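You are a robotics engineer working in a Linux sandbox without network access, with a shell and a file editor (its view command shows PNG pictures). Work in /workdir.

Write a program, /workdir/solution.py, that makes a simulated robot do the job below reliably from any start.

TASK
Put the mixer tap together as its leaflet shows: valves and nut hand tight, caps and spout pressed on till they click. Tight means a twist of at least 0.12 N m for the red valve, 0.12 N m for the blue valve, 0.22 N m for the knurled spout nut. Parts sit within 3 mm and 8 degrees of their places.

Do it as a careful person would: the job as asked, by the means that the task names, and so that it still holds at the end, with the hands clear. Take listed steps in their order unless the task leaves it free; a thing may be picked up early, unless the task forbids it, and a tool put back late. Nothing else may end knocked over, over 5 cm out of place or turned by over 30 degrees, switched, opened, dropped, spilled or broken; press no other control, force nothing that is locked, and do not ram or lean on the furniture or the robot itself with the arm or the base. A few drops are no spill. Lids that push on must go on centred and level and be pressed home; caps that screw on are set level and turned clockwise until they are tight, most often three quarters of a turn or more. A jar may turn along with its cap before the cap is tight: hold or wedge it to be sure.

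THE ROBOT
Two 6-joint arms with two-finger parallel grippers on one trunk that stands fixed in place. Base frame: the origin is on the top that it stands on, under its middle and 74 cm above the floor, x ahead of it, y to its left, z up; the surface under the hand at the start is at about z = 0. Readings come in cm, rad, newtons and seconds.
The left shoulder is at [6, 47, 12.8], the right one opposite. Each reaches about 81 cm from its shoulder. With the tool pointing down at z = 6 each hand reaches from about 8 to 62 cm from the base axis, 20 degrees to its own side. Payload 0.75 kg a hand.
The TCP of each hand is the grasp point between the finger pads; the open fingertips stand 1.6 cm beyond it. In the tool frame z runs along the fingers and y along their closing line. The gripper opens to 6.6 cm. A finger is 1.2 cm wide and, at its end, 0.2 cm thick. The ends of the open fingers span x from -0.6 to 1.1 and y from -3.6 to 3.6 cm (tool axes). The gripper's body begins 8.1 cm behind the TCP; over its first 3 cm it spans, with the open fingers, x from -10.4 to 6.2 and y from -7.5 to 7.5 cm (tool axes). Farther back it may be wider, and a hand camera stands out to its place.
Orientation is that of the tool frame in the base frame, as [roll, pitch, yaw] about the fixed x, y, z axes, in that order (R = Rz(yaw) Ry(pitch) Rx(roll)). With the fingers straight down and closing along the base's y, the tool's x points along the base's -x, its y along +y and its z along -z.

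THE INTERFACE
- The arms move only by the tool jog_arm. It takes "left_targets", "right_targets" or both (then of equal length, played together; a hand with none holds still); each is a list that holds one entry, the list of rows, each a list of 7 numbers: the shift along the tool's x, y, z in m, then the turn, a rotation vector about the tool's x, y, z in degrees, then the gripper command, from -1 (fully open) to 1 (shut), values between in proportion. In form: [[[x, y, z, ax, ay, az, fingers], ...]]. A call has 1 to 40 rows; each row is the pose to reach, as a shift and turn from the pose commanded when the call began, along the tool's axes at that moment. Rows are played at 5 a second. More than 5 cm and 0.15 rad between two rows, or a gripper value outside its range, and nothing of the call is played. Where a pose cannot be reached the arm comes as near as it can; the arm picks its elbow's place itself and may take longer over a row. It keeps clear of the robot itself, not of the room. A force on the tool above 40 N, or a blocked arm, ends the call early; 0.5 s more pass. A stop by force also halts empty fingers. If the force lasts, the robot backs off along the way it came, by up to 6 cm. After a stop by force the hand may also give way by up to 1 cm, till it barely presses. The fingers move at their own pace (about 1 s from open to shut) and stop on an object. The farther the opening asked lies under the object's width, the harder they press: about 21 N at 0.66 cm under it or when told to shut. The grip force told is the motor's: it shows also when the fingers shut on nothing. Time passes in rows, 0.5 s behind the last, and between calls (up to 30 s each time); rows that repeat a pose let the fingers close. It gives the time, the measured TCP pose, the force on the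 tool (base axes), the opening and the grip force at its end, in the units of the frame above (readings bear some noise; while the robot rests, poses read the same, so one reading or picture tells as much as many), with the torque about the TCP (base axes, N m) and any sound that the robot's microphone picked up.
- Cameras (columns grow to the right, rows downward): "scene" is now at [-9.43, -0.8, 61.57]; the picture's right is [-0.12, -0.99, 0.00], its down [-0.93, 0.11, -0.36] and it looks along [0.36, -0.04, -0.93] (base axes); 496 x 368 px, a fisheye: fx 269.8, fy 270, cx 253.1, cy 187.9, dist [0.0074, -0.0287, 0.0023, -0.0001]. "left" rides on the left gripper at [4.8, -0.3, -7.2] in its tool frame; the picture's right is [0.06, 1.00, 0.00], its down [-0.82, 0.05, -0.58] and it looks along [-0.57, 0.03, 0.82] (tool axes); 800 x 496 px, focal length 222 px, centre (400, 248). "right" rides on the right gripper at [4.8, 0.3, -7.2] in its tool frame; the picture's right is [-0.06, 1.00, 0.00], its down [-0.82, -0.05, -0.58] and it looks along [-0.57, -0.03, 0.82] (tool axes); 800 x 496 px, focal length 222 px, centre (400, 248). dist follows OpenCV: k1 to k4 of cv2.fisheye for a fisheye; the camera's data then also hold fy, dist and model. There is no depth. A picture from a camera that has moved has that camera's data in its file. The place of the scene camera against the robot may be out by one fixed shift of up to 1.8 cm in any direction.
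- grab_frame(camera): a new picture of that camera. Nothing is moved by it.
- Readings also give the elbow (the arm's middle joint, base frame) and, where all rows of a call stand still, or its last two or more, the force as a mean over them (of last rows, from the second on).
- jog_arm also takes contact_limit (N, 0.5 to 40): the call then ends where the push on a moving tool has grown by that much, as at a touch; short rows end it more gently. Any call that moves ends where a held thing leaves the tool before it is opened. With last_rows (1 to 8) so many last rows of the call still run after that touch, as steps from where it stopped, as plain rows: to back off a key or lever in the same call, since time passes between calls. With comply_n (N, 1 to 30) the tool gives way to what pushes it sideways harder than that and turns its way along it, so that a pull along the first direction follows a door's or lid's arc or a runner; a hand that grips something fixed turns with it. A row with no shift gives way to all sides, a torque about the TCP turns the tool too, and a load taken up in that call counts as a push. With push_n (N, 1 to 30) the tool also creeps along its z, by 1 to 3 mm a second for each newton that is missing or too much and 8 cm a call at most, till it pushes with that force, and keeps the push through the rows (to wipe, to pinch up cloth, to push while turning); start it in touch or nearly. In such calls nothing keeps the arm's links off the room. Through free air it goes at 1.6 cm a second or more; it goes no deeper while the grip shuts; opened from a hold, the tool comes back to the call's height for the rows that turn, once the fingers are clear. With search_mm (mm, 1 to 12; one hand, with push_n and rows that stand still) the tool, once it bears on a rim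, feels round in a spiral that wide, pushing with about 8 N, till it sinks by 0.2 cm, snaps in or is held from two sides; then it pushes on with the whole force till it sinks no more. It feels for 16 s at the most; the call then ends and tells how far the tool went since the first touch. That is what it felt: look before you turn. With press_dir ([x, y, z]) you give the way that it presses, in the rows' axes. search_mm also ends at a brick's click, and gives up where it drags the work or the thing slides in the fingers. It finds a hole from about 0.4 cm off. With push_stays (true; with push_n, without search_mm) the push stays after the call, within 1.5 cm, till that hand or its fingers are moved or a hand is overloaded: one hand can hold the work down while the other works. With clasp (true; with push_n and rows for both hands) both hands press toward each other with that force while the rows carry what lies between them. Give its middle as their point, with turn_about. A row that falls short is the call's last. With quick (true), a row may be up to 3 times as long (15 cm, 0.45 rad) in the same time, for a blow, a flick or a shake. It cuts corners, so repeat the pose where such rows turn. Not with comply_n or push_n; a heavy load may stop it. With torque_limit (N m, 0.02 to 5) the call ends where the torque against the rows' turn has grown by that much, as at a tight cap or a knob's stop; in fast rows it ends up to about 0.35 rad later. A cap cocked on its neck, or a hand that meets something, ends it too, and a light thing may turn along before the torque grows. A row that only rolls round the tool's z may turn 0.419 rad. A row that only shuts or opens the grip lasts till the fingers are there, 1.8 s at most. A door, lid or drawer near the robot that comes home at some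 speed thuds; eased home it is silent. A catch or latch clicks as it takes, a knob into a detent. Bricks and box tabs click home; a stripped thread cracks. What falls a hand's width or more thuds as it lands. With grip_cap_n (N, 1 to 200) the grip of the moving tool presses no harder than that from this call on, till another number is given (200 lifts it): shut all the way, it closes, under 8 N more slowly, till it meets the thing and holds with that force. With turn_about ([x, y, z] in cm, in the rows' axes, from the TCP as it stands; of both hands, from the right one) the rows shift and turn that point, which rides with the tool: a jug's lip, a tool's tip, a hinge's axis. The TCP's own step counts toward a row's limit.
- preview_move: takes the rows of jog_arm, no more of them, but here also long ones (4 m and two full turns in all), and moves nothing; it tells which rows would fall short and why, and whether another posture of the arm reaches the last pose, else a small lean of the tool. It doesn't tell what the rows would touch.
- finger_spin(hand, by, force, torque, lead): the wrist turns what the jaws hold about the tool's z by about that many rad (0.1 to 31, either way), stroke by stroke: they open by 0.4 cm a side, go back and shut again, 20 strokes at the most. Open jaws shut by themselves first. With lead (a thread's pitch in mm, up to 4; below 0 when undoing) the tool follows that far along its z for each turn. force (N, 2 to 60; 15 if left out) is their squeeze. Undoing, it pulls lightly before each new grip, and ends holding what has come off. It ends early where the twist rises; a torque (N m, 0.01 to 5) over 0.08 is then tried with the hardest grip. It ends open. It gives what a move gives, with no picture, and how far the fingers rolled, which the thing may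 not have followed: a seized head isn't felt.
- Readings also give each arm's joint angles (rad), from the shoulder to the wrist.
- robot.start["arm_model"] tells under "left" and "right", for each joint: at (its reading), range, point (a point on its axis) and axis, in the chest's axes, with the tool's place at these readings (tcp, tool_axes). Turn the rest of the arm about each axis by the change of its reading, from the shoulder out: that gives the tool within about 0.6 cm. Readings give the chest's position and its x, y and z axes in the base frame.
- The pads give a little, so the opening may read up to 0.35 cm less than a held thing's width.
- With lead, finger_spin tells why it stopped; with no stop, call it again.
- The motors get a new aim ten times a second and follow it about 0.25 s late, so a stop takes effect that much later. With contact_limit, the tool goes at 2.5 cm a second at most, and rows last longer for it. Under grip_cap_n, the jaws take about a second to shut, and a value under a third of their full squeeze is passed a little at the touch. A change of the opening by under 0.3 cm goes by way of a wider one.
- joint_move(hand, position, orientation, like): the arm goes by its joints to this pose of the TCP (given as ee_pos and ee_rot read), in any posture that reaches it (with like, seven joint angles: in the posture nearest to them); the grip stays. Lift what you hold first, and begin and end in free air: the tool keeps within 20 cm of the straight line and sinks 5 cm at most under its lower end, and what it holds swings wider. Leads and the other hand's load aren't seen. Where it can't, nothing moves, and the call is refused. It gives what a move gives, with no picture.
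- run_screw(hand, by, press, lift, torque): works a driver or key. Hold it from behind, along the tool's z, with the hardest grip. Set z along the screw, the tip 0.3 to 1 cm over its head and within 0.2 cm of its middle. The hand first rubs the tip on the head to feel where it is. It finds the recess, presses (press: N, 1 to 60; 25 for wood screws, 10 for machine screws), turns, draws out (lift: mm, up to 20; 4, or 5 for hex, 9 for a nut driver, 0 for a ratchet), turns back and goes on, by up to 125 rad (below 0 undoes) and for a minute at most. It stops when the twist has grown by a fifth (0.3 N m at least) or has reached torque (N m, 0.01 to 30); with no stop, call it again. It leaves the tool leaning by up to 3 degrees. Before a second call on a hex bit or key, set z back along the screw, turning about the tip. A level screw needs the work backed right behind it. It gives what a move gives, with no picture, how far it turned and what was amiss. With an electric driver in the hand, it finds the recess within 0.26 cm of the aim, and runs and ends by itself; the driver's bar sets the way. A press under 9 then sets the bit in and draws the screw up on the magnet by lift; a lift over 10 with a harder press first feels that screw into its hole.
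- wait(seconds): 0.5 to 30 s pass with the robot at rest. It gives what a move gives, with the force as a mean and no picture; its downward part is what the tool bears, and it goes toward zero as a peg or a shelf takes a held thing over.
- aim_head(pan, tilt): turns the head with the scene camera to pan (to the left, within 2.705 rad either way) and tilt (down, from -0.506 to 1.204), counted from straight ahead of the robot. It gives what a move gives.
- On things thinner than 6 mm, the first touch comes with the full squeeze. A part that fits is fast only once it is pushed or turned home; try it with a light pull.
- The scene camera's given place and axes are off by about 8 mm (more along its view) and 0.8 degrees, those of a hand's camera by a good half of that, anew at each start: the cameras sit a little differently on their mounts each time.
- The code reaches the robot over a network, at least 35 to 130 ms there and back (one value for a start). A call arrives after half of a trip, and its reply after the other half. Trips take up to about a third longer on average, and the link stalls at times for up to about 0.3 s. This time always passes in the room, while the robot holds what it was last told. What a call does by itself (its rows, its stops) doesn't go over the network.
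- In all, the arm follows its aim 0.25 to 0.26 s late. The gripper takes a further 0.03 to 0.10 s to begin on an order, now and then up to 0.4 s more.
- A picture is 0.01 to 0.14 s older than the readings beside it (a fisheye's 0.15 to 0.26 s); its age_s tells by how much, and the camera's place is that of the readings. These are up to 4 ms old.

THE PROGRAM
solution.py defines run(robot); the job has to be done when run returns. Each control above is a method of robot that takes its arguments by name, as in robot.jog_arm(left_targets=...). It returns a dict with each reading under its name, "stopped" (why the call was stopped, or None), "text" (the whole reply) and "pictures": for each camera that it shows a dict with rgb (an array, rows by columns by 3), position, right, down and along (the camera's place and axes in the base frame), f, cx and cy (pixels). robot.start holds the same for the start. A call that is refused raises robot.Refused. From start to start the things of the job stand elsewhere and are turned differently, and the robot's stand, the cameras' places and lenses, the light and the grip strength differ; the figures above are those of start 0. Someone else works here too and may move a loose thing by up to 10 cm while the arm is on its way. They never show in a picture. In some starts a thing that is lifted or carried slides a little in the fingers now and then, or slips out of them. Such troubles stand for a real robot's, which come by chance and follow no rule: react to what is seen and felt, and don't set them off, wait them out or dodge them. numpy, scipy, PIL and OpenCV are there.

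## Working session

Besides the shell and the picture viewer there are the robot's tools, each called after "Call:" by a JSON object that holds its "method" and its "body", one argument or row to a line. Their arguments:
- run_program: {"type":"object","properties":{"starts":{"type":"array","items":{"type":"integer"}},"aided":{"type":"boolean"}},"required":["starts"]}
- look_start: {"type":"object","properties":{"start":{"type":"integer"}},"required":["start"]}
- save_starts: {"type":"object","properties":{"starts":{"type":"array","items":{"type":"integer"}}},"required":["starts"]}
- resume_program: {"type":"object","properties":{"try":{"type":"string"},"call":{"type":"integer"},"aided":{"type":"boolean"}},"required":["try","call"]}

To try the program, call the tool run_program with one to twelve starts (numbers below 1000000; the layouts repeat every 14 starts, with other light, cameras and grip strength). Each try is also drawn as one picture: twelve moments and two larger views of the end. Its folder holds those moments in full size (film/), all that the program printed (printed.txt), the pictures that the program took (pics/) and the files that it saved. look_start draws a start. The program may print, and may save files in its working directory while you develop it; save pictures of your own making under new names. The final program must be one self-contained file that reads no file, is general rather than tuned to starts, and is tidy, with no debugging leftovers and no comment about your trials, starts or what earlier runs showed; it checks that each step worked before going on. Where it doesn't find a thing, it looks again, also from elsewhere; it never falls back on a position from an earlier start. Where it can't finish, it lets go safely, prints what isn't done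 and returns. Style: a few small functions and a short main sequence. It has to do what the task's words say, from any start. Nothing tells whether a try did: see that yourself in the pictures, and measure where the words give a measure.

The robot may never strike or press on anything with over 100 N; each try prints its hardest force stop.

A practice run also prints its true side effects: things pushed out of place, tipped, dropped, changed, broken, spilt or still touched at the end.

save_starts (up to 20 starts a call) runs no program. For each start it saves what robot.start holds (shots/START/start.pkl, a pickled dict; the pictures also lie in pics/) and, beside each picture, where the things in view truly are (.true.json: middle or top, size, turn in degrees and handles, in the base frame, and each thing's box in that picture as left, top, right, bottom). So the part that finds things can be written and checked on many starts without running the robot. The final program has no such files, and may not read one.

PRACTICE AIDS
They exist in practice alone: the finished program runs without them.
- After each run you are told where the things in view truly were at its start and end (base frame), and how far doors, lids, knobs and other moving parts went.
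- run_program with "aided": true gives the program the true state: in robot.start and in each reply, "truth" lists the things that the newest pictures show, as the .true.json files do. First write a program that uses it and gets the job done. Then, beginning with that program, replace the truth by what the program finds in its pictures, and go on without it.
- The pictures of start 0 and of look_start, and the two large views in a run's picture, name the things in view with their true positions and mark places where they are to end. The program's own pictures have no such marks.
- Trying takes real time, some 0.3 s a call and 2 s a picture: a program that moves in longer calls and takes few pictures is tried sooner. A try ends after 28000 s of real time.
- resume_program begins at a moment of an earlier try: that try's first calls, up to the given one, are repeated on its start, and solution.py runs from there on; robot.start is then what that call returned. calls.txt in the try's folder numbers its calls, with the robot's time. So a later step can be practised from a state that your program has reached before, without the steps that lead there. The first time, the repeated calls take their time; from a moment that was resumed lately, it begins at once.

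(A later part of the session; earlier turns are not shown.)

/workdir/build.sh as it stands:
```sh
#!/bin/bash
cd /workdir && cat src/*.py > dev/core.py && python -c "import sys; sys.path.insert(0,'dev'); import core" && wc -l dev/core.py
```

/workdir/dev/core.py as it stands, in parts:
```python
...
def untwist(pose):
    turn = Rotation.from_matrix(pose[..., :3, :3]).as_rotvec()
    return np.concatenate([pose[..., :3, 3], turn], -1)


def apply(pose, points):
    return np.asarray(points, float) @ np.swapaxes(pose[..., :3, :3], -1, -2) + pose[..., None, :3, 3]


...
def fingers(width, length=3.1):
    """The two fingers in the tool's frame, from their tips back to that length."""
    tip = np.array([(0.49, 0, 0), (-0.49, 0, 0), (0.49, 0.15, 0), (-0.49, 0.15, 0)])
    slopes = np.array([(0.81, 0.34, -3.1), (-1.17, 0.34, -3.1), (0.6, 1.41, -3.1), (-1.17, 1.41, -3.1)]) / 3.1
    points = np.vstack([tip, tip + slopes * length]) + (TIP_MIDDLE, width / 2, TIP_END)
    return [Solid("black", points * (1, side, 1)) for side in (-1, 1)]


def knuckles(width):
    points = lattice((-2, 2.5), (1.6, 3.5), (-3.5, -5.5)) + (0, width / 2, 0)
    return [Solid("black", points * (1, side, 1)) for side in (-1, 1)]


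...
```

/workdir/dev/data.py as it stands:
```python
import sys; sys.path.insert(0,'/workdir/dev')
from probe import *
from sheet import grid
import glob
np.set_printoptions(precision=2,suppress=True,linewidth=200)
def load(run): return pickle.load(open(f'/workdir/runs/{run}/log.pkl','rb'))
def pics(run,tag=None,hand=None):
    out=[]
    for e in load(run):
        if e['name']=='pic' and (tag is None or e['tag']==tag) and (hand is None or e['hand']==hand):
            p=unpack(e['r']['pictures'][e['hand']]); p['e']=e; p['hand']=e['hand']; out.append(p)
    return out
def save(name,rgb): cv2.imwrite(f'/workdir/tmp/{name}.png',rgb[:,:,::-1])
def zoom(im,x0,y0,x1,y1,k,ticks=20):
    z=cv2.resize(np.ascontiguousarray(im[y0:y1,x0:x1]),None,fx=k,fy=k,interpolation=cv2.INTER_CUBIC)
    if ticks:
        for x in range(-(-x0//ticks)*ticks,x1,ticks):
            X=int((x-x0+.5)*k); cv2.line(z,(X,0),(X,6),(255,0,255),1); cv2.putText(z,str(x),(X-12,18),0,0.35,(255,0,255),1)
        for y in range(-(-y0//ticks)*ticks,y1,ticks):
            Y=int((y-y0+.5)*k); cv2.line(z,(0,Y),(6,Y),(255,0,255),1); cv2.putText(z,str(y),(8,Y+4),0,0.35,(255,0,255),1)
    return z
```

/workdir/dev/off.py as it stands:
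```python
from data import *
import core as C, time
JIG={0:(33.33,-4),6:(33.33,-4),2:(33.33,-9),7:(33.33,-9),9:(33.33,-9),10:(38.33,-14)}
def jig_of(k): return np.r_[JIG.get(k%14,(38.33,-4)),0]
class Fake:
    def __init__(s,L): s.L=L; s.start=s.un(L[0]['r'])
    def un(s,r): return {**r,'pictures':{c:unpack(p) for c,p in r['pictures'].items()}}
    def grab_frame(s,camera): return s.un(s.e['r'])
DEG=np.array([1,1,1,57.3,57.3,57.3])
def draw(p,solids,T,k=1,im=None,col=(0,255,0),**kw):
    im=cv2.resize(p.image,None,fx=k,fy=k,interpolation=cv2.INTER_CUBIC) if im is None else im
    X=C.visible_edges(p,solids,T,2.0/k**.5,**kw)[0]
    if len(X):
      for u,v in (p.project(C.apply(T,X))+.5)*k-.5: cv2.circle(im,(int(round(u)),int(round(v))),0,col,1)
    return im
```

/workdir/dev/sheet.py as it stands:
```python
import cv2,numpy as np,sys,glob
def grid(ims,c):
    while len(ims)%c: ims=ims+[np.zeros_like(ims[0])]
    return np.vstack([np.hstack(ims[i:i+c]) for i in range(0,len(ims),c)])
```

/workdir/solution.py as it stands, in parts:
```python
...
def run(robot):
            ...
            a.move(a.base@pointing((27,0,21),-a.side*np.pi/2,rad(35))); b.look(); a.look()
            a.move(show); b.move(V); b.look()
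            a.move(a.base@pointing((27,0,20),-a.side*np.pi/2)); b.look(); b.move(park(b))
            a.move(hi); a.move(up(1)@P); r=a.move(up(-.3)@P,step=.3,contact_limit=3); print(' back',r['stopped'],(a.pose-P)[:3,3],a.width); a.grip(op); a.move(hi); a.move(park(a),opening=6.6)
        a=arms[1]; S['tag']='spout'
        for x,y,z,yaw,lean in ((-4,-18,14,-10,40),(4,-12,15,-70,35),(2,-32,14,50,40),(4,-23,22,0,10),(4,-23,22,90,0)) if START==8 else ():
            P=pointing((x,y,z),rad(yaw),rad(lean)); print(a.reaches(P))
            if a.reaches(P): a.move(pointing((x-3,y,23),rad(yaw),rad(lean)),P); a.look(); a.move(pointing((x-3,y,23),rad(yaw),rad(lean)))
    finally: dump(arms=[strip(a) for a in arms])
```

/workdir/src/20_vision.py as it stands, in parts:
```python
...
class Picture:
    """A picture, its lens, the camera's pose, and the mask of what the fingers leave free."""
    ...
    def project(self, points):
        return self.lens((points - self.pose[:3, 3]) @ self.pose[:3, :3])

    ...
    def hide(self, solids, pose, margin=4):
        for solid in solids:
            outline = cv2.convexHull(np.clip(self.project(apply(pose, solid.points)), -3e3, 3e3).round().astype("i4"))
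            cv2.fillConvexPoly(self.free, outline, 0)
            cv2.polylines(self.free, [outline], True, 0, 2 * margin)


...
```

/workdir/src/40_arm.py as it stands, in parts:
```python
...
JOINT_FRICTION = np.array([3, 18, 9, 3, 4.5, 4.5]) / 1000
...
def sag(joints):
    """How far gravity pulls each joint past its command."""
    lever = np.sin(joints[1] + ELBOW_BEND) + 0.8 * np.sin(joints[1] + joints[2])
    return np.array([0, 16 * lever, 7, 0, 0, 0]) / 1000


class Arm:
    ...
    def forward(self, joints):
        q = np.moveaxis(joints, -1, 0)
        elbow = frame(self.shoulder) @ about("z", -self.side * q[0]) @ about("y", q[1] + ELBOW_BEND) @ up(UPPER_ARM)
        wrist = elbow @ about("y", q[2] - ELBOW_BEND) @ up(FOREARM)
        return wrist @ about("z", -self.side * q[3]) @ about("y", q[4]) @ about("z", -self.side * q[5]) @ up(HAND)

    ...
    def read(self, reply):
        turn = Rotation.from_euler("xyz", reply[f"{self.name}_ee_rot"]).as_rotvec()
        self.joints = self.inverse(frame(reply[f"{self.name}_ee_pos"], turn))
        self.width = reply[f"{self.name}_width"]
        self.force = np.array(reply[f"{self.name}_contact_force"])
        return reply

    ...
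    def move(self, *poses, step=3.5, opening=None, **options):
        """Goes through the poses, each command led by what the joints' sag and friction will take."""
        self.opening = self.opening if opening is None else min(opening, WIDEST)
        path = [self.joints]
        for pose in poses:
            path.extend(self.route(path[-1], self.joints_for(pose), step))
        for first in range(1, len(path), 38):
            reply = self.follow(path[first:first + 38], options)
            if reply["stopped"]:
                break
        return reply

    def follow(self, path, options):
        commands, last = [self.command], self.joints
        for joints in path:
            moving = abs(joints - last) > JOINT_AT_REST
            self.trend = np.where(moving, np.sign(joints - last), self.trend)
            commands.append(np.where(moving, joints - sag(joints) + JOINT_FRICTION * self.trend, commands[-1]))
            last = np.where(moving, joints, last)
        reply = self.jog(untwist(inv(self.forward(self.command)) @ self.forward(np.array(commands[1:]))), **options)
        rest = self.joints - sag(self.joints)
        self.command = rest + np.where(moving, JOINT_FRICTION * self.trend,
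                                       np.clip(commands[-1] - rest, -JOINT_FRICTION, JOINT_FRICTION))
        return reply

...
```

Call:
{"method": "run_program", "body": {
  "starts": [3,11,13,8],
  "aided": true
}}

```text
start 3: the program crashed; ended at 76 s after 52 calls; force stops 0; side effects: mx cold valve is still touched; picture: runs/008_start3/film.png
truly, at the start (base frame, cm): cover plate middle [20.0, -12.6, 0.7], turned 65.0 degrees; valve seat middle [51.3, -0.5, 0.7], turned 178.0 degrees; seal ring middle [46.9, 27.7, 1.7], turned -92.0 degrees; valve seat middle [53.4, 15.3, 0.7], turned 105.0 degrees; seal ring middle [47.4, 16.8, 1.7], turned -98.0 degrees; valve shroud middle [28.5, 12.5, 2.5], turned 105.0 degrees; cross handle middle [18.6, 28.1, 1.0], turned 147.0 degrees; valve shroud middle [21.5, 5.0, 2.5], turned -146.0 degrees; cross handle middle [30.1, 23.7, 1.0], turned -76.0 degrees; red valve middle [23.6, -20.9, 3.3], turned -36.0 degrees; red index cap middle [28.7, -44.7, 0.6], turned -164.0 degrees; blue valve middle [17.5, -28.9, 3.3], turned -111.0 degrees; blue index cap middle [49.4, -11.5, 0.6], turned 159.0 degrees; knurled spout nut middle [36.9, -35.6, 1.6], turned 137.0 degrees; swan neck spout middle [47.9, -26.5, 9.1], turned 90.0 degrees; mixer tap leaflet middle [67.1, -3.9, 13.3], turned -92.0 degrees
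truly, at the end (base frame, cm): cover plate middle [20.0, -12.6, 0.7], turned 65.0 degrees; valve seat middle [51.3, -0.5, 0.7], turned 178.0 degrees; seal ring middle [46.9, 27.7, 1.7], turned -92.0 degrees; valve seat middle [53.4, 15.3, 0.7], turned 105.0 degrees; seal ring middle [47.0, 22.4, 1.7], turned -90.0 degrees; flow limiter middle [12.9, 8.8, 0.7], turned 61.0 degrees; seal ring middle [47.4, 16.8, 1.7], turned -98.0 degrees; valve shroud middle [28.5, 12.5, 2.5], turned 105.0 degrees; cross handle middle [18.6, 28.1, 1.0], turned 147.0 degrees; valve shroud middle [21.5, 5.0, 2.5], turned -146.0 degrees; cross handle middle [30.1, 23.7, 1.0], turned -76.0 degrees; red valve middle [23.6, -20.9, 3.3], turned -36.0 degrees; red index cap middle [28.7, -44.7, 0.6], turned -164.0 degrees; blue valve middle [27.2, 0.2, 20.0], turned -125.0 degrees; blue index cap middle [49.4, -11.5, 0.6], turned 159.0 degrees; knurled spout nut middle [36.9, -35.6, 1.6], turned 137.0 degrees
mount 0.5622779518324101
0.57/1.03 0.59/0.19 0.53/0.34 0.60/0.21 0.55/0.21 0.54/0.11 0.60/0.19 0.54/0.09
mount 0.5052072131911497
0.47/1.63 0.48/0.10 0.45/0.43 0.48/0.16 0.48/0.25 - 0.50/0.10 0.49/0.05
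blue valve [-20.83 -24.9    3.3 ] -111.0 right True
 down None [-0.1  -0.25 -0.34]
 width 2.96 33.3
 up None 2.96
 show None 2.96
REFUSED jog_arm row 1 steps farther than a row can; nothing moved
Traceback (most recent call last):
  File "solution.py", line 27, in run
    b.move(V); r=b.move(V1); print(' watch',r['stopped'],b.reaches(V1)); b.look(); a.look()
    ~~~~~~^^^
  File "/workdir/dev/core.py", line 430, in move
    reply = self.follow(path[first:first + 38], options)
  File "/workdir/dev/core.py", line 442, in follow
    reply = self.jog(untwist(inv(self.forward(self.command)) @ self.forward(np.array(commands[1:]))), **options)
  File "/workdir/dev/core.py", line 451, in jog
    return self.read(self.robot.jog_arm(**{f"{self.name}_targets": [np.array(rows).tolist()]}, **options))
                     ~~~~~~~~~~~~~~~~~~^^^^^^^^^^^^^^^^^^^^^^^^^^^^^^^^^^^^^^^^^^^^^^^^^^^^^^^^^^^^^^^^^^
  File "/workdir/dev/harness.py", line 19, in call
    try: r=getattr(s._r,name)(**kw)
           ~~~~~~~~~~~~~~~~~~^^^^^^
Refused: row 1 steps farther than a row can; nothing moved

start 11: the program crashed; ended at 77 s after 52 calls; force stops 0; side effects: mx nut is still touched; picture: runs/008_start11/film.png
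truly, at the start (base frame, cm): cover plate middle [25.4, -4.9, 0.7], turned -91.0 degrees; valve seat middle [31.8, 2.9, 0.7], turned -78.0 degrees; seal ring middle [47.2, 27.2, 1.7], turned -90.0 degrees; seal ring middle [47.0, 21.5, 1.7], turned -94.0 degrees; flow limiter middle [57.2, 19.5, 0.7], turned 88.0 degrees; seal ring middle [47.1, 14.6, 1.7], turned -105.0 degrees; valve shroud middle [32.5, 20.9, 2.5], turned 88.0 degrees; cross handle middle [11.4, 6.6, 1.0], turned 69.0 degrees; valve shroud middle [23.1, 25.1, 2.5], turned 106.0 degrees; cross handle middle [52.7, 2.8, 1.0], turned -114.0 degrees; red valve middle [37.6, -41.2, 3.3], turned 168.0 degrees; red index cap middle [32.0, -42.7, 0.6], turned 109.0 degrees; blue valve middle [44.8, -11.0, 3.3], turned 161.0 degrees; blue index cap middle [11.2, -5.7, 0.6], turned -5.0 degrees; knurled spout nut middle [22.9, -32.7, 1.6], turned 178.0 degrees; swan neck spout middle [47.9, -26.5, 9.1], turned 90.0 degrees
truly, at the end (base frame, cm): cover plate middle [25.4, -4.9, 0.7], turned -91.0 degrees; valve seat middle [31.8, 2.9, 0.7], turned -78.0 degrees; seal ring middle [47.2, 27.2, 1.7], turned -90.0 degrees; valve seat middle [52.7, -13.9, 0.7], turned 89.0 degrees; seal ring middle [47.0, 21.5, 1.7], turned -94.0 degrees; flow limiter middle [57.2, 19.5, 0.7], turned 88.0 degrees; seal ring middle [47.1, 14.6, 1.7], turned -105.0 degrees; valve shroud middle [32.5, 20.9, 2.5], turned 88.0 degrees; cross handle middle [11.4, 6.6, 1.0], turned 69.0 degrees; valve shroud middle [23.1, 25.1, 2.5], turned 106.0 degrees; cross handle middle [52.7, 2.8, 1.0], turned -114.0 degrees; red valve middle [37.6, -41.2, 3.3], turned 168.0 degrees; red index cap middle [32.0, -42.7, 0.6], turned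 109.0 degrees; blue valve middle [44.8, -11.0, 3.3], turned 161.0 degrees; blue index cap middle [11.2, -5.7, 0.6], turned -5.0 degrees; knurled spout nut middle [28.2, -0.7, 19.2], turned -179.0 degrees
mount 0.5353120817757485
0.50/0.72 0.56/0.52 0.50/0.33 0.52/0.24 0.52/0.25 0.50/0.09 0.56/0.14 0.51/0.08
mount 0.595745984851926
0.47/0.80 0.51/0.94 0.50/0.27 0.51/0.34 0.53/0.39 0.46/0.04 0.57/0.15 0.53/0.10
nut [-15.43 -28.7    1.6 ] 178.0 right True
 down None [-0.06 -0.04 -0.2 ]
 width 4.22 29.3
 up None 4.22
 show None 4.22
REFUSED jog_arm row 1 steps farther than a row can; nothing moved
Traceback (most recent call last):
  File "solution.py", line 27, in run
    b.move(V); r=b.move(V1); print(' watch',r['stopped'],b.reaches(V1)); b.look(); a.look()
    ~~~~~~^^^
  File "/workdir/dev/core.py", line 430, in move
    reply = self.follow(path[first:first + 38], options)
  File "/workdir/dev/core.py", line 442, in follow
    reply = self.jog(untwist(inv(self.forward(self.command)) @ self.forward(np.array(commands[1:]))), **options)
  File "/workdir/dev/core.py", line 451, in jog
    return self.read(self.robot.jog_arm(**{f"{self.name}_targets": [np.array(rows).tolist()]}, **options))
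                     ~~~~~~~~~~~~~~~~~~^^^^^^^^^^^^^^^^^^^^^^^^^^^^^^^^^^^^^^^^^^^^^^^^^^^^^^^^^^^^^^^^^^
  File "/workdir/dev/harness.py", line 19, in call
    try: r=getattr(s._r,name)(**kw)
           ~~~~~~~~~~~~~~~~~~^^^^^^
Refused: row 1 steps farther than a row can; nothing moved

start 13: the program crashed; ended at 78 s after 52 calls; force stops 0; side effects: mx cold cap is still touched; picture: runs/008_start13/film.png
truly, at the start (base frame, cm): cover plate middle [14.5, -6.0, 0.7], turned 66.0 degrees; valve seat middle [50.5, 6.3, 0.7], turned -34.0 degrees; seal ring middle [46.9, 26.6, 1.7], turned -89.0 degrees; valve seat middle [30.4, -14.5, 0.7], turned 68.0 degrees; seal ring middle [47.2, 19.7, 1.7], turned -92.0 degrees; flow limiter middle [39.8, 17.2, 0.7], turned 89.0 degrees; seal ring middle [47.3, 14.2, 1.7], turned -93.0 degrees; valve shroud middle [31.6, 21.2, 2.5], turned 13.0 degrees; cross handle middle [20.7, 22.9, 1.0], turned -144.0 degrees; valve shroud middle [27.9, 2.1, 2.5], turned 23.0 degrees; cross handle middle [16.9, 12.3, 1.0], turned 106.0 degrees; red valve middle [21.3, -29.2, 3.3], turned 166.0 degrees; red index cap middle [18.5, -20.9, 0.6], turned -98.0 degrees; blue valve middle [36.1, -36.6, 3.3], turned 28.0 degrees; blue index cap middle [16.3, -36.1, 0.6], turned 172.0 degrees; knurled spout nut middle [9.1, -30.8, 1.6], turned 64.0 degrees
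truly, at the end (base frame, cm): cover plate middle [14.5, -6.0, 0.7], turned 66.0 degrees; seal ring middle [46.9, 26.6, 1.7], turned -89.0 degrees; valve seat middle [30.4, -14.5, 0.7], turned 68.0 degrees; seal ring middle [47.2, 19.7, 1.7], turned -92.0 degrees; flow limiter middle [39.8, 17.2, 0.7], turned 89.0 degrees; seal ring middle [47.3, 14.2, 1.7], turned -93.0 degrees; valve shroud middle [31.6, 21.2, 2.5], turned 13.0 degrees; cross handle middle [20.7, 22.9, 1.0], turned -144.0 degrees; valve shroud middle [27.9, 2.1, 2.5], turned 23.0 degrees; cross handle middle [16.9, 12.3, 1.0], turned 106.0 degrees; red valve middle [21.3, -29.2, 3.3], turned 166.0 degrees; red index cap middle [18.5, -20.9, 0.6], turned -98.0 degrees; blue valve middle [36.1, -36.6, 3.3], turned 28.0 degrees; blue index cap middle [26.2, 0.5, 18.8], turned 173.0 degrees; knurled spout nut middle [9.1, -30.8, 1.6], turned 64.0 degrees; swan neck spout middle [47.9, -26.5, 9.1], turned 90.0 degrees
mount 0.5888508884265871
0.57/1.53 0.59/0.28 0.52/0.19 0.58/0.19 0.57/0.21 0.52/0.20 0.56/0.11 0.53/0.03
mount 0.6065230002536224
0.56/2.16 0.55/0.31 0.55/0.30 0.53/0.15 0.56/0.18 0.48/0.13 0.56/0.10 0.54/0.12
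blue index [-22.03 -32.1    0.6 ] 172.0 right True
 down None [-0.17 -0.01 -0.41]
 width 2.08 24.2
 up None 2.08
 show None 2.08
REFUSED jog_arm row 1 steps farther than a row can; nothing moved
Traceback (most recent call last):
  File "solution.py", line 27, in run
    b.move(V); r=b.move(V1); print(' watch',r['stopped'],b.reaches(V1)); b.look(); a.look()
    ~~~~~~^^^
  File "/workdir/dev/core.py", line 430, in move
    reply = self.follow(path[first:first + 38], options)
  File "/workdir/dev/core.py", line 442, in follow
    reply = self.jog(untwist(inv(self.forward(self.command)) @ self.forward(np.array(commands[1:]))), **options)
  File "/workdir/dev/core.py", line 451, in jog
    return self.read(self.robot.jog_arm(**{f"{self.name}_targets": [np.array(rows).tolist()]}, **options))
                     ~~~~~~~~~~~~~~~~~~^^^^^^^^^^^^^^^^^^^^^^^^^^^^^^^^^^^^^^^^^^^^^^^^^^^^^^^^^^^^^^^^^^
  File "/workdir/dev/harness.py", line 19, in call
    try: r=getattr(s._r,name)(**kw)
           ~~~~~~~~~~~~~~~~~~^^^^^^
Refused: row 1 steps farther than a row can; nothing moved

start 8: the program crashed; ended at 70 s after 49 calls; force stops 0; side effects: mx cover is still touched; picture: runs/008_start8/film.png
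truly, at the start (base frame, cm): cover plate middle [14.6, -5.4, 0.7], turned 104.0 degrees; valve seat middle [52.8, 13.2, 0.7], turned 173.0 degrees; seal ring middle [47.3, 27.6, 1.7], turned -96.0 degrees; valve seat middle [25.3, 4.6, 0.7], turned -17.0 degrees; seal ring middle [47.2, 21.0, 1.7], turned -90.0 degrees; flow limiter middle [45.3, -20.9, 0.7], turned -1.0 degrees; seal ring middle [47.3, 14.3, 1.7], turned -81.0 degrees; valve shroud middle [50.2, 4.4, 2.5], turned -2.0 degrees; cross handle middle [22.4, 13.4, 1.0], turned -68.0 degrees; valve shroud middle [62.4, 23.1, 2.5], turned 179.0 degrees; cross handle middle [55.1, 22.4, 1.0], turned 76.0 degrees; red valve middle [15.7, -29.7, 3.3], turned -54.0 degrees; red index cap middle [40.7, -36.6, 0.6], turned -113.0 degrees; blue valve middle [28.3, -31.1, 3.3], turned 76.0 degrees; blue index cap middle [47.6, -15.0, 0.6], turned 135.0 degrees; knurled spout nut middle [33.3, -47.4, 1.6], turned 52.0 degrees
truly, at the end (base frame, cm): cover plate middle [14.6, -5.4, 0.7], turned 104.0 degrees; valve seat middle [52.8, 13.2, 0.7], turned 173.0 degrees; seal ring middle [47.3, 27.6, 1.7], turned -96.0 degrees; valve seat middle [25.3, 4.6, 0.7], turned -17.0 degrees; seal ring middle [47.2, 21.0, 1.7], turned -90.0 degrees; flow limiter middle [45.3, -20.9, 0.7], turned -1.0 degrees; valve shroud middle [50.2, 4.4, 2.5], turned -2.0 degrees; cross handle middle [22.4, 13.4, 1.0], turned -68.0 degrees; valve shroud middle [62.4, 23.1, 2.5], turned 179.0 degrees; cross handle middle [55.1, 22.4, 1.0], turned 76.0 degrees; red valve middle [15.7, -29.7, 3.3], turned -54.0 degrees; red index cap middle [40.7, -36.6, 0.6], turned -113.0 degrees; blue index cap middle [47.6, -15.0, 0.6], turned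 135.0 degrees; knurled spout nut middle [33.3, -47.4, 1.6], turned 52.0 degrees; swan neck spout middle [47.9, -26.5, 9.1], turned 90.0 degrees; short peg middle [25.2, 49.4, 4.4], turned -90.0 degrees
mount 0.5796246243392231
0.54/1.31 0.55/0.27 0.51/0.35 0.55/0.24 0.53/0.28 0.50/0.18 0.56/0.18 0.51/0.09
mount 0.592550038539976
0.50/1.25 0.49/0.26 0.50/0.41 0.50/0.21 0.52/0.24 0.48/0.20 0.55/0.09 0.51/0.06
plate [-23.73  -1.4    0.7 ] 104.0 right True
 down None [ 0.09 -0.12  0.22]
 width 5.17 22.0
REFUSED jog_arm row 1 steps farther than a row can; nothing moved
Traceback (most recent call last):
  File "solution.py", line 23, in run
    r=a.move(hi); print(' up',r['stopped'],a.width)
  File "/workdir/dev/core.py", line 430, in move
    reply = self.follow(path[first:first + 38], options)
  File "/workdir/dev/core.py", line 442, in follow
    reply = self.jog(untwist(inv(self.forward(self.command)) @ self.forward(np.array(commands[1:]))), **options)
  File "/workdir/dev/core.py", line 451, in jog
    return self.read(self.robot.jog_arm(**{f"{self.name}_targets": [np.array(rows).tolist()]}, **options))
                     ~~~~~~~~~~~~~~~~~~^^^^^^^^^^^^^^^^^^^^^^^^^^^^^^^^^^^^^^^^^^^^^^^^^^^^^^^^^^^^^^^^^^
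  File "/workdir/dev/harness.py", line 19, in call
    try: r=getattr(s._r,name)(**kw)
           ~~~~~~~~~~~~~~~~~~^^^^^^
Refused: row 1 steps farther than a row can; nothing moved
```

```bash
cd /workdir && python - <<'E'
s=open('src/40_arm.py').read()
s=s.replace('''            commands.append(np.where(moving, joints - sag(joints) + JOINT_FRICTION * self.trend, commands[-1]))
''','''            command = np.where(moving, joints - sag(joints) + JOINT_FRICTION * self.trend, commands[-1])
            stride = untwist(inv(self.forward(commands[-1])) @ self.forward(command))
            rows = int(max(norm(stride[:3]) / 4.7, norm(stride[3:]) / 0.14)) + 1
            commands.extend(np.linspace(commands[-1], command, rows + 1)[1:])
''').replace('range(1, len(path), 38)','range(1, len(path), 30)').replace('first + 38','first + 30')
open('src/40_arm.py','w').write(s)
s=open('solution.py').read()
s=s.replace("    finally:","    except Exception as e: print(traceback.format_exc()[-400:])\n    finally:")
open('solution.py','w').write(s)
E
./build.sh
```

```text
538 dev/core.py
```

Call:
{"method": "run_program", "body": {
  "starts": [3,11,13,8],
  "aided": true
}}

```text
start 3: the program ran to its end; ended at 200 s after 130 calls; force stops 0; side effects: none; picture: runs/009_start3/film.png
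truly, at the start (base frame, cm): cover plate middle [20.0, -12.6, 0.7], turned 65.0 degrees; valve seat middle [51.3, -0.5, 0.7], turned 178.0 degrees; seal ring middle [46.9, 27.7, 1.7], turned -92.0 degrees; valve seat middle [53.4, 15.3, 0.7], turned 105.0 degrees; seal ring middle [47.4, 16.8, 1.7], turned -98.0 degrees; valve shroud middle [28.5, 12.5, 2.5], turned 105.0 degrees; cross handle middle [18.6, 28.1, 1.0], turned 147.0 degrees; valve shroud middle [21.5, 5.0, 2.5], turned -146.0 degrees; cross handle middle [30.1, 23.7, 1.0], turned -76.0 degrees; red valve middle [23.6, -20.9, 3.3], turned -36.0 degrees; red index cap middle [28.7, -44.7, 0.6], turned -164.0 degrees; blue valve middle [17.5, -28.9, 3.3], turned -111.0 degrees; blue index cap middle [49.4, -11.5, 0.6], turned 159.0 degrees; knurled spout nut middle [36.9, -35.6, 1.6], turned 137.0 degrees; swan neck spout middle [47.9, -26.5, 9.1], turned 90.0 degrees; mixer tap leaflet middle [67.1, -3.9, 13.3], turned -92.0 degrees
truly, at the end (base frame, cm): cover plate middle [20.0, -12.6, 0.7], turned 65.0 degrees; valve seat middle [51.3, -0.5, 0.7], turned 178.0 degrees; seal ring middle [46.9, 27.7, 1.7], turned -92.0 degrees; flow limiter middle [12.9, 8.8, 0.7], turned 61.0 degrees; valve shroud middle [28.5, 12.5, 2.5], turned 105.0 degrees; cross handle middle [18.6, 28.1, 1.0], turned 147.0 degrees; valve shroud middle [21.4, 5.0, 2.5], turned -145.0 degrees; cross handle middle [29.8, 23.7, 1.0], turned -77.0 degrees; red valve middle [23.6, -20.9, 3.3], turned -36.0 degrees; red index cap middle [28.7, -44.7, 0.6], turned -164.0 degrees; blue valve middle [17.4, -28.8, 3.3], turned -108.0 degrees; blue index cap middle [49.4, -11.5, 0.6], turned 159.0 degrees; knurled spout nut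 middle [36.9, -35.6, 1.6], turned 137.0 degrees; swan neck spout middle [47.9, -26.5, 9.1], turned 90.0 degrees; short peg middle [25.2, 49.4, 4.4], turned -90.0 degrees; short peg middle [30.2, 49.4, 4.4], turned -90.0 degrees
mount 0.5689843553741254
0.57/1.10 0.59/0.19 0.53/0.37 0.58/0.24 0.55/0.18 0.54/0.05 0.59/0.14 0.53/0.07
mount 0.5058706004227812
0.46/1.29 0.49/0.13 0.46/0.46 0.48/0.24 0.48/0.29 - 0.50/0.12 0.49/0.03
blue valve [-20.83 -24.9    3.3 ] -111.0 right True
 down None [-0.06 -0.03 -0.27]
 width 2.97 32.7
 up None 2.97
 show None 2.97
 watch None True
 back stopped in row 5 (right hand): the force on the tool changed by as much as was asked; the commanded pose now lies on the row's line, as far along as the tool got [-0.03 -0.03 -0.01] 2.53
handle [-8.23 27.7   1.  ] -76.0 left True
 down None [ 0.   -0.   -0.09]
 width 2.5 33.0
 up None 2.48
 show None 2.48
 watch None True
 back stopped in row 5 (left hand): the force on the tool changed by as much as was asked; the commanded pose now lies on the row's line, as far along as the tool got [ 0.01 -0.07 -0.15] 2.43
shroud [-16.83   9.     2.5 ] -146.0 left True
 down None [-0.13  0.1  -0.1 ]
 width 4.16 33.3
 up None 4.16
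 show None 4.16
 watch None True
 back stopped in row 5 (left hand): the force on the tool changed by as much as was asked; the commanded pose now lies on the row's line, as far along as the tool got [0.   0.19 0.14] 4.16

start 11: the program ran to its end; ended at 207 s after 130 calls; force stops 0; side effects: none; picture: runs/009_start11/film.png
truly, at the start (base frame, cm): cover plate middle [25.4, -4.9, 0.7], turned -91.0 degrees; valve seat middle [31.8, 2.9, 0.7], turned -78.0 degrees; seal ring middle [47.2, 27.2, 1.7], turned -90.0 degrees; seal ring middle [47.0, 21.5, 1.7], turned -94.0 degrees; flow limiter middle [57.2, 19.5, 0.7], turned 88.0 degrees; seal ring middle [47.1, 14.6, 1.7], turned -105.0 degrees; valve shroud middle [32.5, 20.9, 2.5], turned 88.0 degrees; cross handle middle [11.4, 6.6, 1.0], turned 69.0 degrees; valve shroud middle [23.1, 25.1, 2.5], turned 106.0 degrees; cross handle middle [52.7, 2.8, 1.0], turned -114.0 degrees; red valve middle [37.6, -41.2, 3.3], turned 168.0 degrees; red index cap middle [32.0, -42.7, 0.6], turned 109.0 degrees; blue valve middle [44.8, -11.0, 3.3], turned 161.0 degrees; blue index cap middle [11.2, -5.7, 0.6], turned -5.0 degrees; knurled spout nut middle [22.9, -32.7, 1.6], turned 178.0 degrees; swan neck spout middle [47.9, -26.5, 9.1], turned 90.0 degrees
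truly, at the end (base frame, cm): cover plate middle [25.4, -4.9, 0.7], turned -91.0 degrees; valve seat middle [31.8, 2.9, 0.7], turned -78.0 degrees; valve seat middle [52.7, -13.9, 0.7], turned 89.0 degrees; seal ring middle [46.5, 22.1, 1.6], turned -106.0 degrees; valve shroud middle [32.5, 20.9, 2.5], turned 88.0 degrees; cross handle middle [11.4, 6.6, 1.0], turned 69.0 degrees; valve shroud middle [23.1, 25.1, 2.5], turned 106.0 degrees; cross handle middle [52.7, 2.8, 1.0], turned -114.0 degrees; red valve middle [37.6, -41.2, 3.3], turned 168.0 degrees; red index cap middle [32.0, -42.7, 0.6], turned 110.0 degrees; blue valve middle [44.8, -11.0, 3.3], turned 161.0 degrees; blue index cap middle [11.2, -5.7, 0.6], turned -5.0 degrees; knurled spout nut middle [22.9, -32.6, 1.6], turned 177.0 degrees; swan neck spout middle [47.9, -26.5, 9.1], turned 90.0 degrees; short peg middle [25.2, 49.4, 4.4], turned -90.0 degrees; short peg middle [30.2, 49.4, 4.4], turned -90.0 degrees
mount 0.5321322545585282
0.49/0.66 0.56/0.61 0.50/0.28 0.52/0.26 0.51/0.19 0.50/0.10 0.56/0.13 0.52/0.07
mount 0.5985767968353268
0.47/0.92 0.51/0.87 0.49/0.31 0.51/0.33 0.53/0.39 0.46/0.05 0.56/0.15 0.53/0.12
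nut [-15.43 -28.7    1.6 ] 178.0 right True
 down None [-0.05 -0.08 -0.19]
 width 4.24 28.8
 up None 4.24
 show None 4.24
 watch None True
 back stopped in row 4 (right hand): the force on the tool changed by as much as was asked; the commanded pose now lies on the row's line, as far along as the tool got [-0.01  0.03  0.11] 4.24
red index [ -6.33 -38.7    0.6 ] 109.0 right True
 down None [-0.14 -0.15 -0.1 ]
 width 2.09 29.2
 up None 2.09
 show None 2.09
 watch None True
 back stopped in row 4 (right hand): the force on the tool changed by as much as was asked; the commanded pose now lies on the row's line, as far along as the tool got [-0.12 -0.09 -0.16] 2.09
seal [ 8.67 25.5   1.7 ] -94.0 left True
 down None [-0.03 -0.26  0.18]
 width 3.25 29.6
 up None 3.25
 show None 3.25
 watch None True
 back stopped in row 5 (left hand): the force on the tool changed by as much as was asked; the commanded pose now lies on the row's line, as far along as the tool got [-0.05  0.14  0.14] 3.16

start 13: the program ran to its end; ended at 205 s after 130 calls; force stops 0; side effects: none; picture: runs/009_start13/film.png
truly, at the start (base frame, cm): cover plate middle [14.5, -6.0, 0.7], turned 66.0 degrees; valve seat middle [50.5, 6.3, 0.7], turned -34.0 degrees; seal ring middle [46.9, 26.6, 1.7], turned -89.0 degrees; valve seat middle [30.4, -14.5, 0.7], turned 68.0 degrees; seal ring middle [47.2, 19.7, 1.7], turned -92.0 degrees; flow limiter middle [39.8, 17.2, 0.7], turned 89.0 degrees; seal ring middle [47.3, 14.2, 1.7], turned -93.0 degrees; valve shroud middle [31.6, 21.2, 2.5], turned 13.0 degrees; cross handle middle [20.7, 22.9, 1.0], turned -144.0 degrees; valve shroud middle [27.9, 2.1, 2.5], turned 23.0 degrees; cross handle middle [16.9, 12.3,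 1.0], turned 106.0 degrees; red valve middle [21.3, -29.2, 3.3], turned 166.0 degrees; red index cap middle [18.5, -20.9, 0.6], turned -98.0 degrees; blue valve middle [36.1, -36.6, 3.3], turned 28.0 degrees; blue index cap middle [16.3, -36.1, 0.6], turned 172.0 degrees; knurled spout nut middle [9.1, -30.8, 1.6], turned 64.0 degrees
truly, at the end (base frame, cm): cover plate middle [14.5, -6.0, 0.7], turned 66.0 degrees; seal ring middle [46.9, 26.6, 1.7], turned -89.0 degrees; valve seat middle [30.2, -14.7, 0.7], turned 65.0 degrees; seal ring middle [47.2, 19.7, 1.7], turned -92.0 degrees; valve shroud middle [31.6, 21.2, 2.5], turned 13.0 degrees; cross handle middle [20.5, 22.7, 1.0], turned -144.0 degrees; valve shroud middle [27.9, 2.1, 2.5], turned 23.0 degrees; cross handle middle [16.9, 12.3, 1.0], turned 106.0 degrees; red valve middle [21.3, -29.2, 3.3], turned 166.0 degrees; red index cap middle [18.5, -20.9, 0.6], turned -98.0 degrees; blue valve middle [36.1, -36.6, 3.3], turned 28.0 degrees; blue index cap middle [16.6, -35.9, 0.6], turned 172.0 degrees; knurled spout nut middle [9.1, -30.8, 1.6], turned 64.0 degrees; swan neck spout middle [47.9, -26.5, 9.1], turned 90.0 degrees; short peg middle [25.2, 49.4, 4.4], turned -90.0 degrees; short peg middle [30.2, 49.4, 4.4], turned -90.0 degrees
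mount 0.5878068720048779
0.57/1.54 0.60/0.34 0.52/0.17 0.57/0.24 0.58/0.16 0.54/0.13 0.56/0.06 0.52/0.07
mount 0.6033617417551873
0.56/2.28 0.54/0.32 0.54/0.33 0.53/0.19 0.56/0.17 0.49/0.11 0.56/0.11 0.54/0.10
blue index [-22.03 -32.1    0.6 ] 172.0 right True
 down None [-0.23 -0.12 -0.33]
 width 2.05 24.1
 up None 2.05
 show None 2.11
 watch None True
 back stopped in row 4 (right hand): the force on the tool changed by as much as was asked; the commanded pose now lies on the row's line, as far along as the tool got [-0.01 -0.   -0.39] 2.09
handle [-17.63  26.9    1.  ] -144.0 left True
 down None [ 0.02  0.02 -0.2 ]
 width 5.7 23.9
 up None 5.7
 show None 5.7
 watch None True
 back stopped in row 4 (left hand): the force on the tool changed by as much as was asked; the commanded pose now lies on the row's line, as far along as the tool got [-0.03 -0.06 -0.27] 5.7
seat [ -7.93 -10.5    0.7 ] 68.0 right True
 down None [-0.08  0.02  0.19]
 width 1.59 23.9
 up None 1.59
 show None 1.6
 watch None True
 back stopped in row 2 (right hand): the force on the tool changed by as much as was asked; the commanded pose now lies on the row's line, as far along as the tool got [-0.23 -0.26  0.42] 1.6

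start 8: the program ran to its end; ended at 179 s after 116 calls; force stops 0; side effects: none; picture: runs/009_start8/film.png
truly, at the start (base frame, cm): cover plate middle [14.6, -5.4, 0.7], turned 104.0 degrees; valve seat middle [52.8, 13.2, 0.7], turned 173.0 degrees; seal ring middle [47.3, 27.6, 1.7], turned -96.0 degrees; valve seat middle [25.3, 4.6, 0.7], turned -17.0 degrees; seal ring middle [47.2, 21.0, 1.7], turned -90.0 degrees; flow limiter middle [45.3, -20.9, 0.7], turned -1.0 degrees; seal ring middle [47.3, 14.3, 1.7], turned -81.0 degrees; valve shroud middle [50.2, 4.4, 2.5], turned -2.0 degrees; cross handle middle [22.4, 13.4, 1.0], turned -68.0 degrees; valve shroud middle [62.4, 23.1, 2.5], turned 179.0 degrees; cross handle middle [55.1, 22.4, 1.0], turned 76.0 degrees; red valve middle [15.7, -29.7, 3.3], turned -54.0 degrees; red index cap middle [40.7, -36.6, 0.6], turned -113.0 degrees; blue valve middle [28.3, -31.1, 3.3], turned 76.0 degrees; blue index cap middle [47.6, -15.0, 0.6], turned 135.0 degrees; knurled spout nut middle [33.3, -47.4, 1.6], turned 52.0 degrees
truly, at the end (base frame, cm): cover plate middle [14.4, -5.2, 0.7], turned 104.0 degrees; valve seat middle [52.8, 13.2, 0.7], turned 173.0 degrees; seal ring middle [47.3, 27.6, 1.7], turned -96.0 degrees; valve seat middle [25.3, 4.6, 0.7], turned -17.0 degrees; seal ring middle [47.2, 21.0, 1.7], turned -90.0 degrees; flow limiter middle [45.3, -20.9, 0.7], turned -1.0 degrees; seal ring middle [47.3, 14.3, 1.7], turned -81.0 degrees; valve shroud middle [50.2, 4.4, 2.5], turned -2.0 degrees; cross handle middle [22.4, 13.4, 1.0], turned -68.0 degrees; valve shroud middle [62.4, 23.1, 2.5], turned 179.0 degrees; cross handle middle [55.1, 22.4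, 1.0], turned 76.0 degrees; red valve middle [15.8, -29.7, 3.3], turned -54.0 degrees; red index cap middle [40.7, -36.6, 0.6], turned -113.0 degrees; blue valve middle [28.3, -31.1, 3.3], turned 76.0 degrees; blue index cap middle [47.6, -15.0, 0.6], turned 135.0 degrees; knurled spout nut middle [33.3, -47.4, 1.6], turned 52.0 degrees
mount 0.5809440743614209
0.54/1.30 0.56/0.29 0.50/0.35 0.55/0.24 0.53/0.30 0.50/0.17 0.57/0.16 0.50/0.08
mount 0.5929068236067833
0.50/1.24 0.50/0.17 0.50/0.51 0.51/0.21 0.52/0.25 0.47/0.20 0.55/0.11 0.51/0.03
plate [-23.73  -1.4    0.7 ] 104.0 right True
 down None [ 0.08 -0.15  0.17]
 width 5.19 22.0
 up None 5.19
 show None 5.19
 watch None True
 back stopped in row 6 (right hand): the force on the tool changed by as much as was asked; the commanded pose now lies on the row's line, as far along as the tool got [-0.05  0.02  0.14] 5.19
red valve [-22.63 -25.7    3.3 ] -54.0 right True
 down None [ 0.13  0.05 -0.26]
 width 2.95 22.1
 up None 2.95
 show None 2.95
 watch None True
 back None [ 0.06 -0.01 -0.26] 2.95
True
True
True
True
True
```

```bash
cd /workdir && cat >> dev/off.py <<'E'
def logpics(run,tag=None,hand=None):
    L=load(run); out=[]
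    for d in L['pics']:
        if (tag is None or tag in d['tag']) and (hand is None or hand==d['hand']):
            rgb=cv2.imread(d['data']['file'])[:,:,::-1].copy(); p=C.Picture({**d['data'],'rgb':rgb}); p.rgb=rgb
            for k in d:
                if k!='data': setattr(p,k,d[k])
            p.truth=d['data']['truth']; p.hide(C.fingers(p.width,8)+C.knuckles(p.width),p.tool,3); out.append(p)
    return out
def crop(p,X,r=50,k=4,im=None,flip=True):
    im=cv2.resize(p.rgb,None,fx=k,fy=k,interpolation=cv2.INTER_CUBIC) if im is None else im
    u,v=((p.project(np.array(X,float))+.5)*k).astype(int); z=cv2.getRectSubPix(im,(2*r*k,2*r*k),(float(u),float(v)))
    return np.ascontiguousarray(z[::-1,::-1] if flip else z)
E
cat > dev/t.py <<'E'
from off import *
ims=[]
for k,names in ((3,['blue valve','handle','shroud']),(11,['nut','red index'])):
    for n in names:
        P=logpics(f'009_start{k}',n+' shown'); H=logpics(f'009_start{k}',n+' held')
        ims+=[crop(P[0],P[1].tool[:3,3]-[0,0,.7],65,3),crop(P[2],C.apply(P[3].tool,[(0,0,1)])[0],65,3),crop(H[1],H[1].tool[:3,3]-[0,0,.7],65,3),crop(H[0],H[0].tool[:3,3]-[0,0,.7],65,3)]
save('a',grid(ims[:12],4)); save('b',grid(ims[12:],4))
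E
python dev/t.py
```

```text
[ WARN:0@0.089] global loadsave.cpp:275 findDecoder imread_('/workdir/runs/009_start3/pics/054_left.png'): can't open/read file: check file path/integrity
Traceback (most recent call last):
  File "/workdir/dev/t.py", line 5, in <module>
    P=logpics(f'009_start{k}',n+' shown'); H=logpics(f'009_start{k}',n+' held')
  File "/workdir/dev/off.py", line 20, in logpics
    rgb=cv2.imread(d['data']['file'])[:,:,::-1].copy(); p=C.Picture({**d['data'],'rgb':rgb}); p.rgb=rgb
        ~~~~~~~~~~~~~~~~~~~~~~~~~~~~~^^^^^^^^^^
TypeError: 'NoneType' object is not subscriptable
```

View /workdir/tmp/a.png

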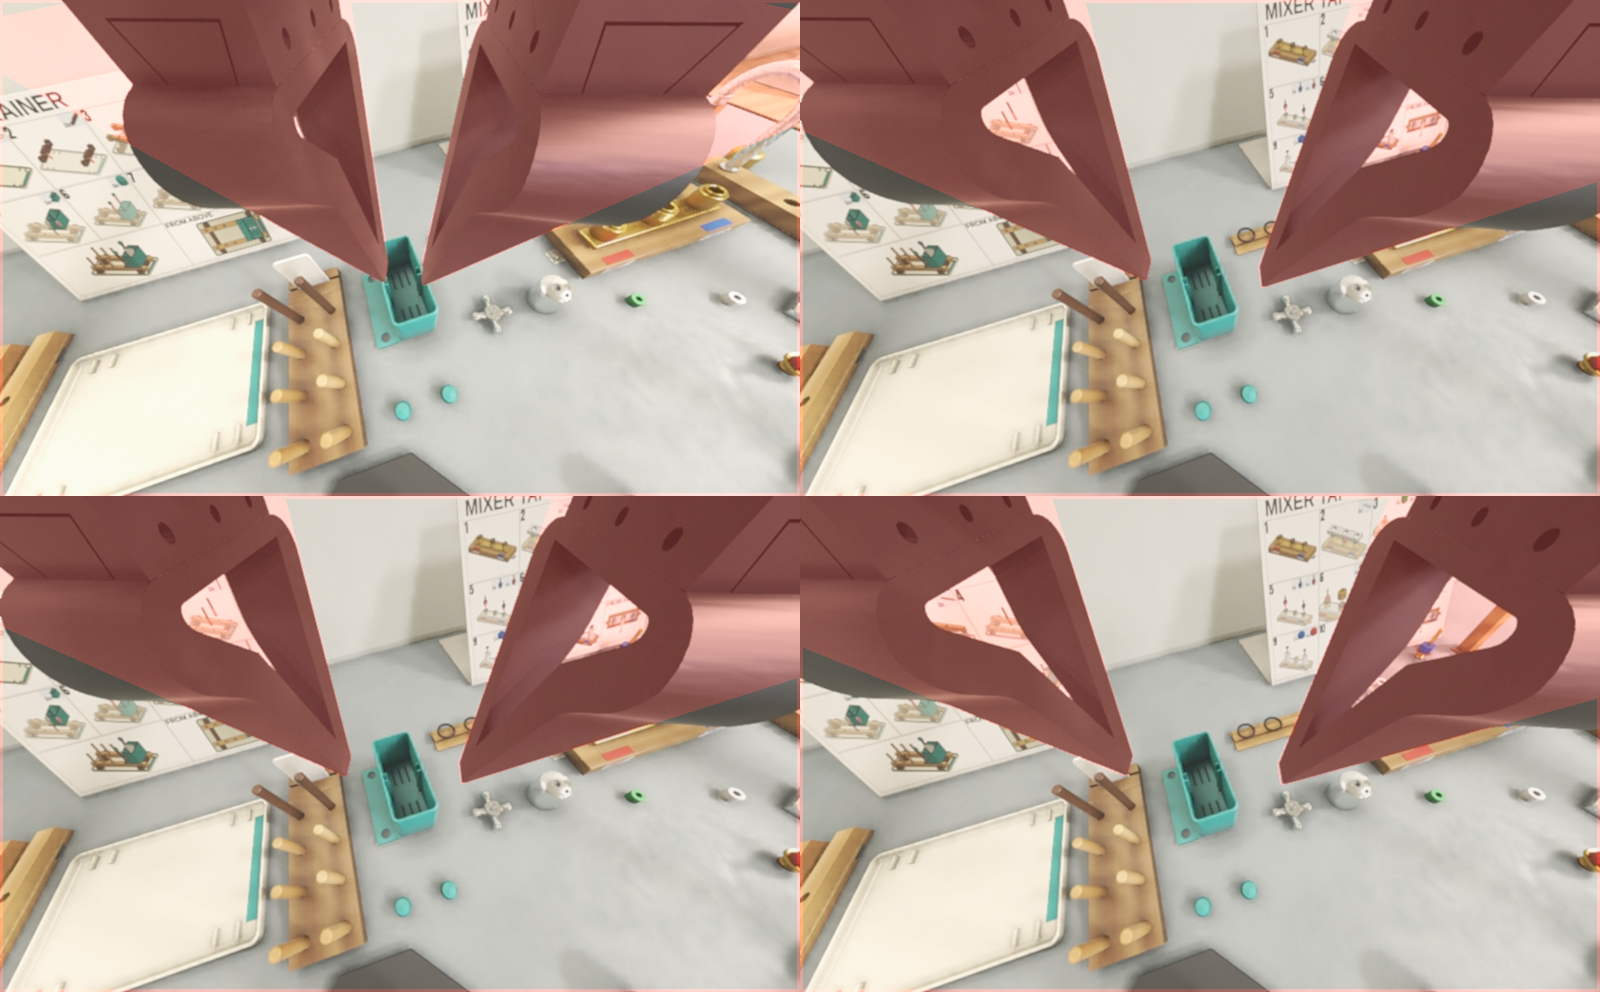

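View /workdir/tmp/b.png

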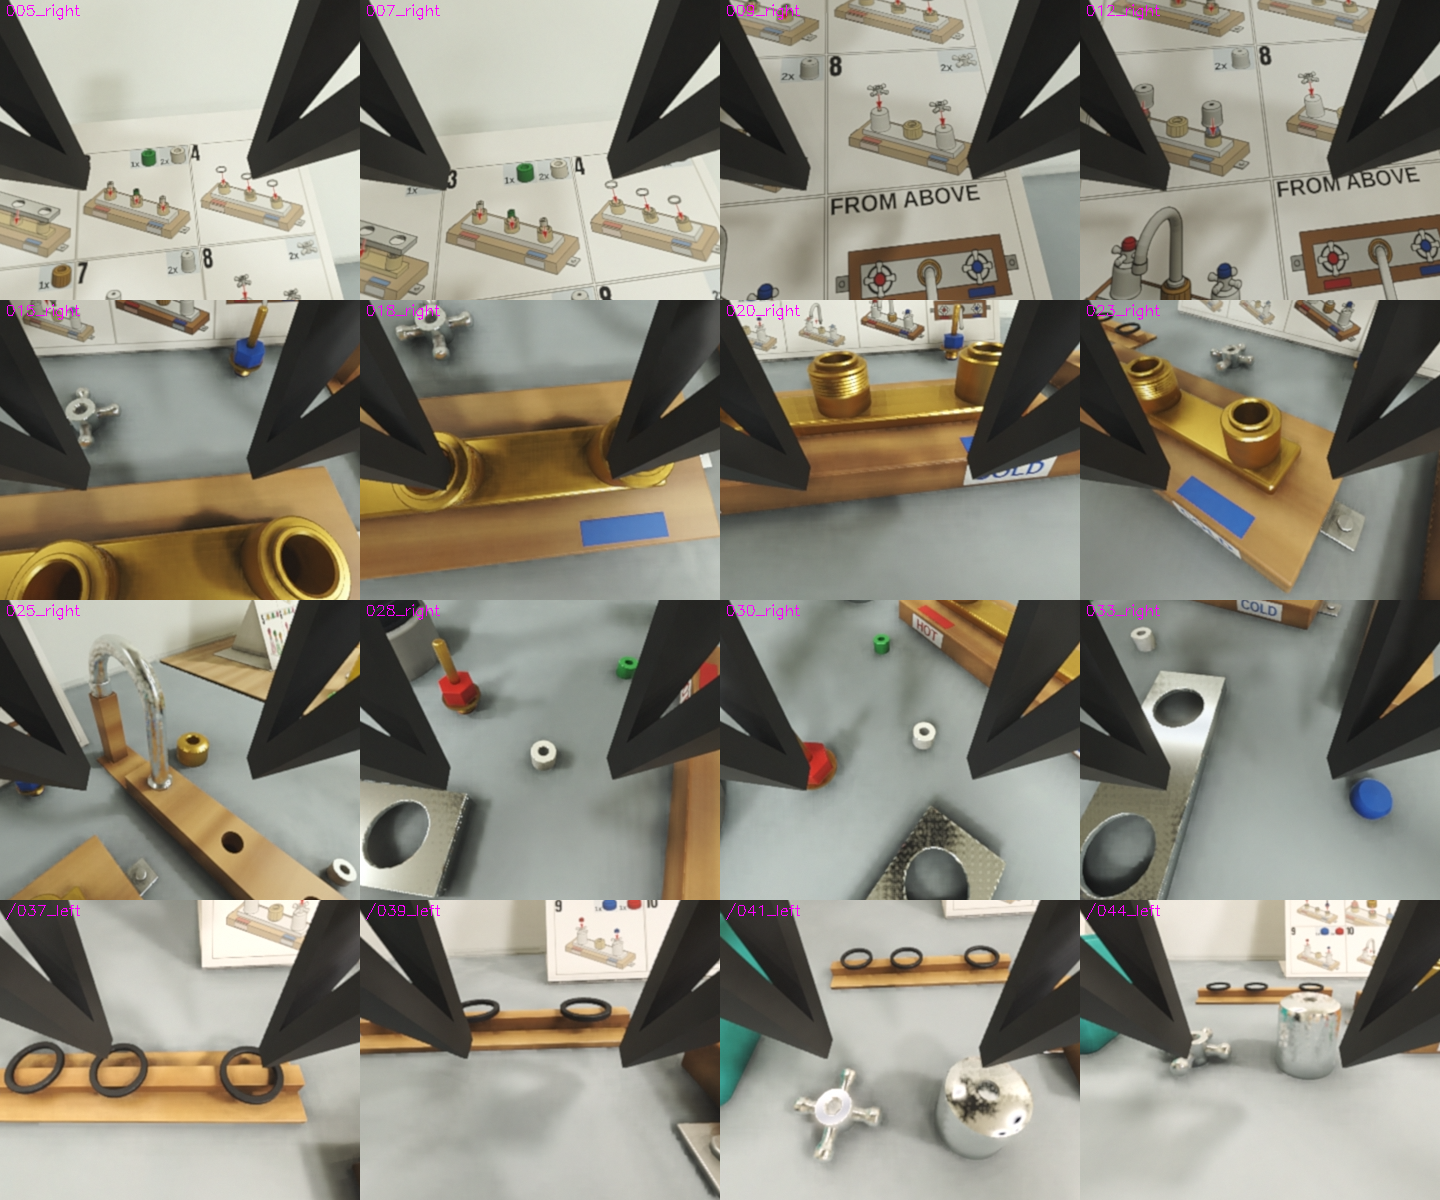

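```bash
cd /workdir && ls runs/009_start3/pics | grep png | tr '\n' ' '; ls runs/009_start3; sed -n '50,62p' runs/009_start3/calls.txt | cut -c1-150; cat >> dev/data.py <<'E'
import os
if os.path.basename(sys.argv[0]) not in ('robot_link.py',):
    for _f in ('a','b','c'):
        if os.path.exists(f'/workdir/tmp/{_f}.png'): os.remove(f'/workdir/tmp/{_f}.png')
E
df -h /workdir | tail -1; du -sh runs
```

```text
000_left.png 000_right.png 000_scene.png 005_scene.png 006_left.png 008_left.png 011_left.png 013_left.png 016_left.png 018_left.png 021_left.png 023_left.png 026_left.png 028_right.png 031_right.png 033_right.png 035_right.png 038_right.png 040_right.png 043_right.png 045_right.png 048_right.png 053_right.png 057_right.png 059_right.png 063_right.png 067_left.png 068_right.png 070_left.png 071_right.png 075_left.png 077_left.png 090_left.png 093_left.png 096_left.png 099_left.png 103_right.png 104_left.png 106_right.png 107_left.png 111_right.png 113_right.png 125_left.png 129_left.png 131_left.png 134_left.png 138_right.png 139_left.png 141_right.png 142_left.png 145_right.png 148_right.png calls.txt
film
film.png
log.pkl
pics
printed.txt
solution.py
50 75.8 s jog_arm
51 75.9 s grab_frame
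52 81.9 s jog_arm
53 83.1 s jog_arm
54 83.1 s grab_frame
55 83.2 s grab_frame
56 85.8 s jog_arm
57 85.9 s grab_frame
58 86.0 s grab_frame
59 88.6 s jog_arm
60 89.8 s jog_arm
61 89.8 s grab_frame
62 91.8 s jog_arm
/dev/vda        252G  2.0G   80G   3% /
606M	runs
```

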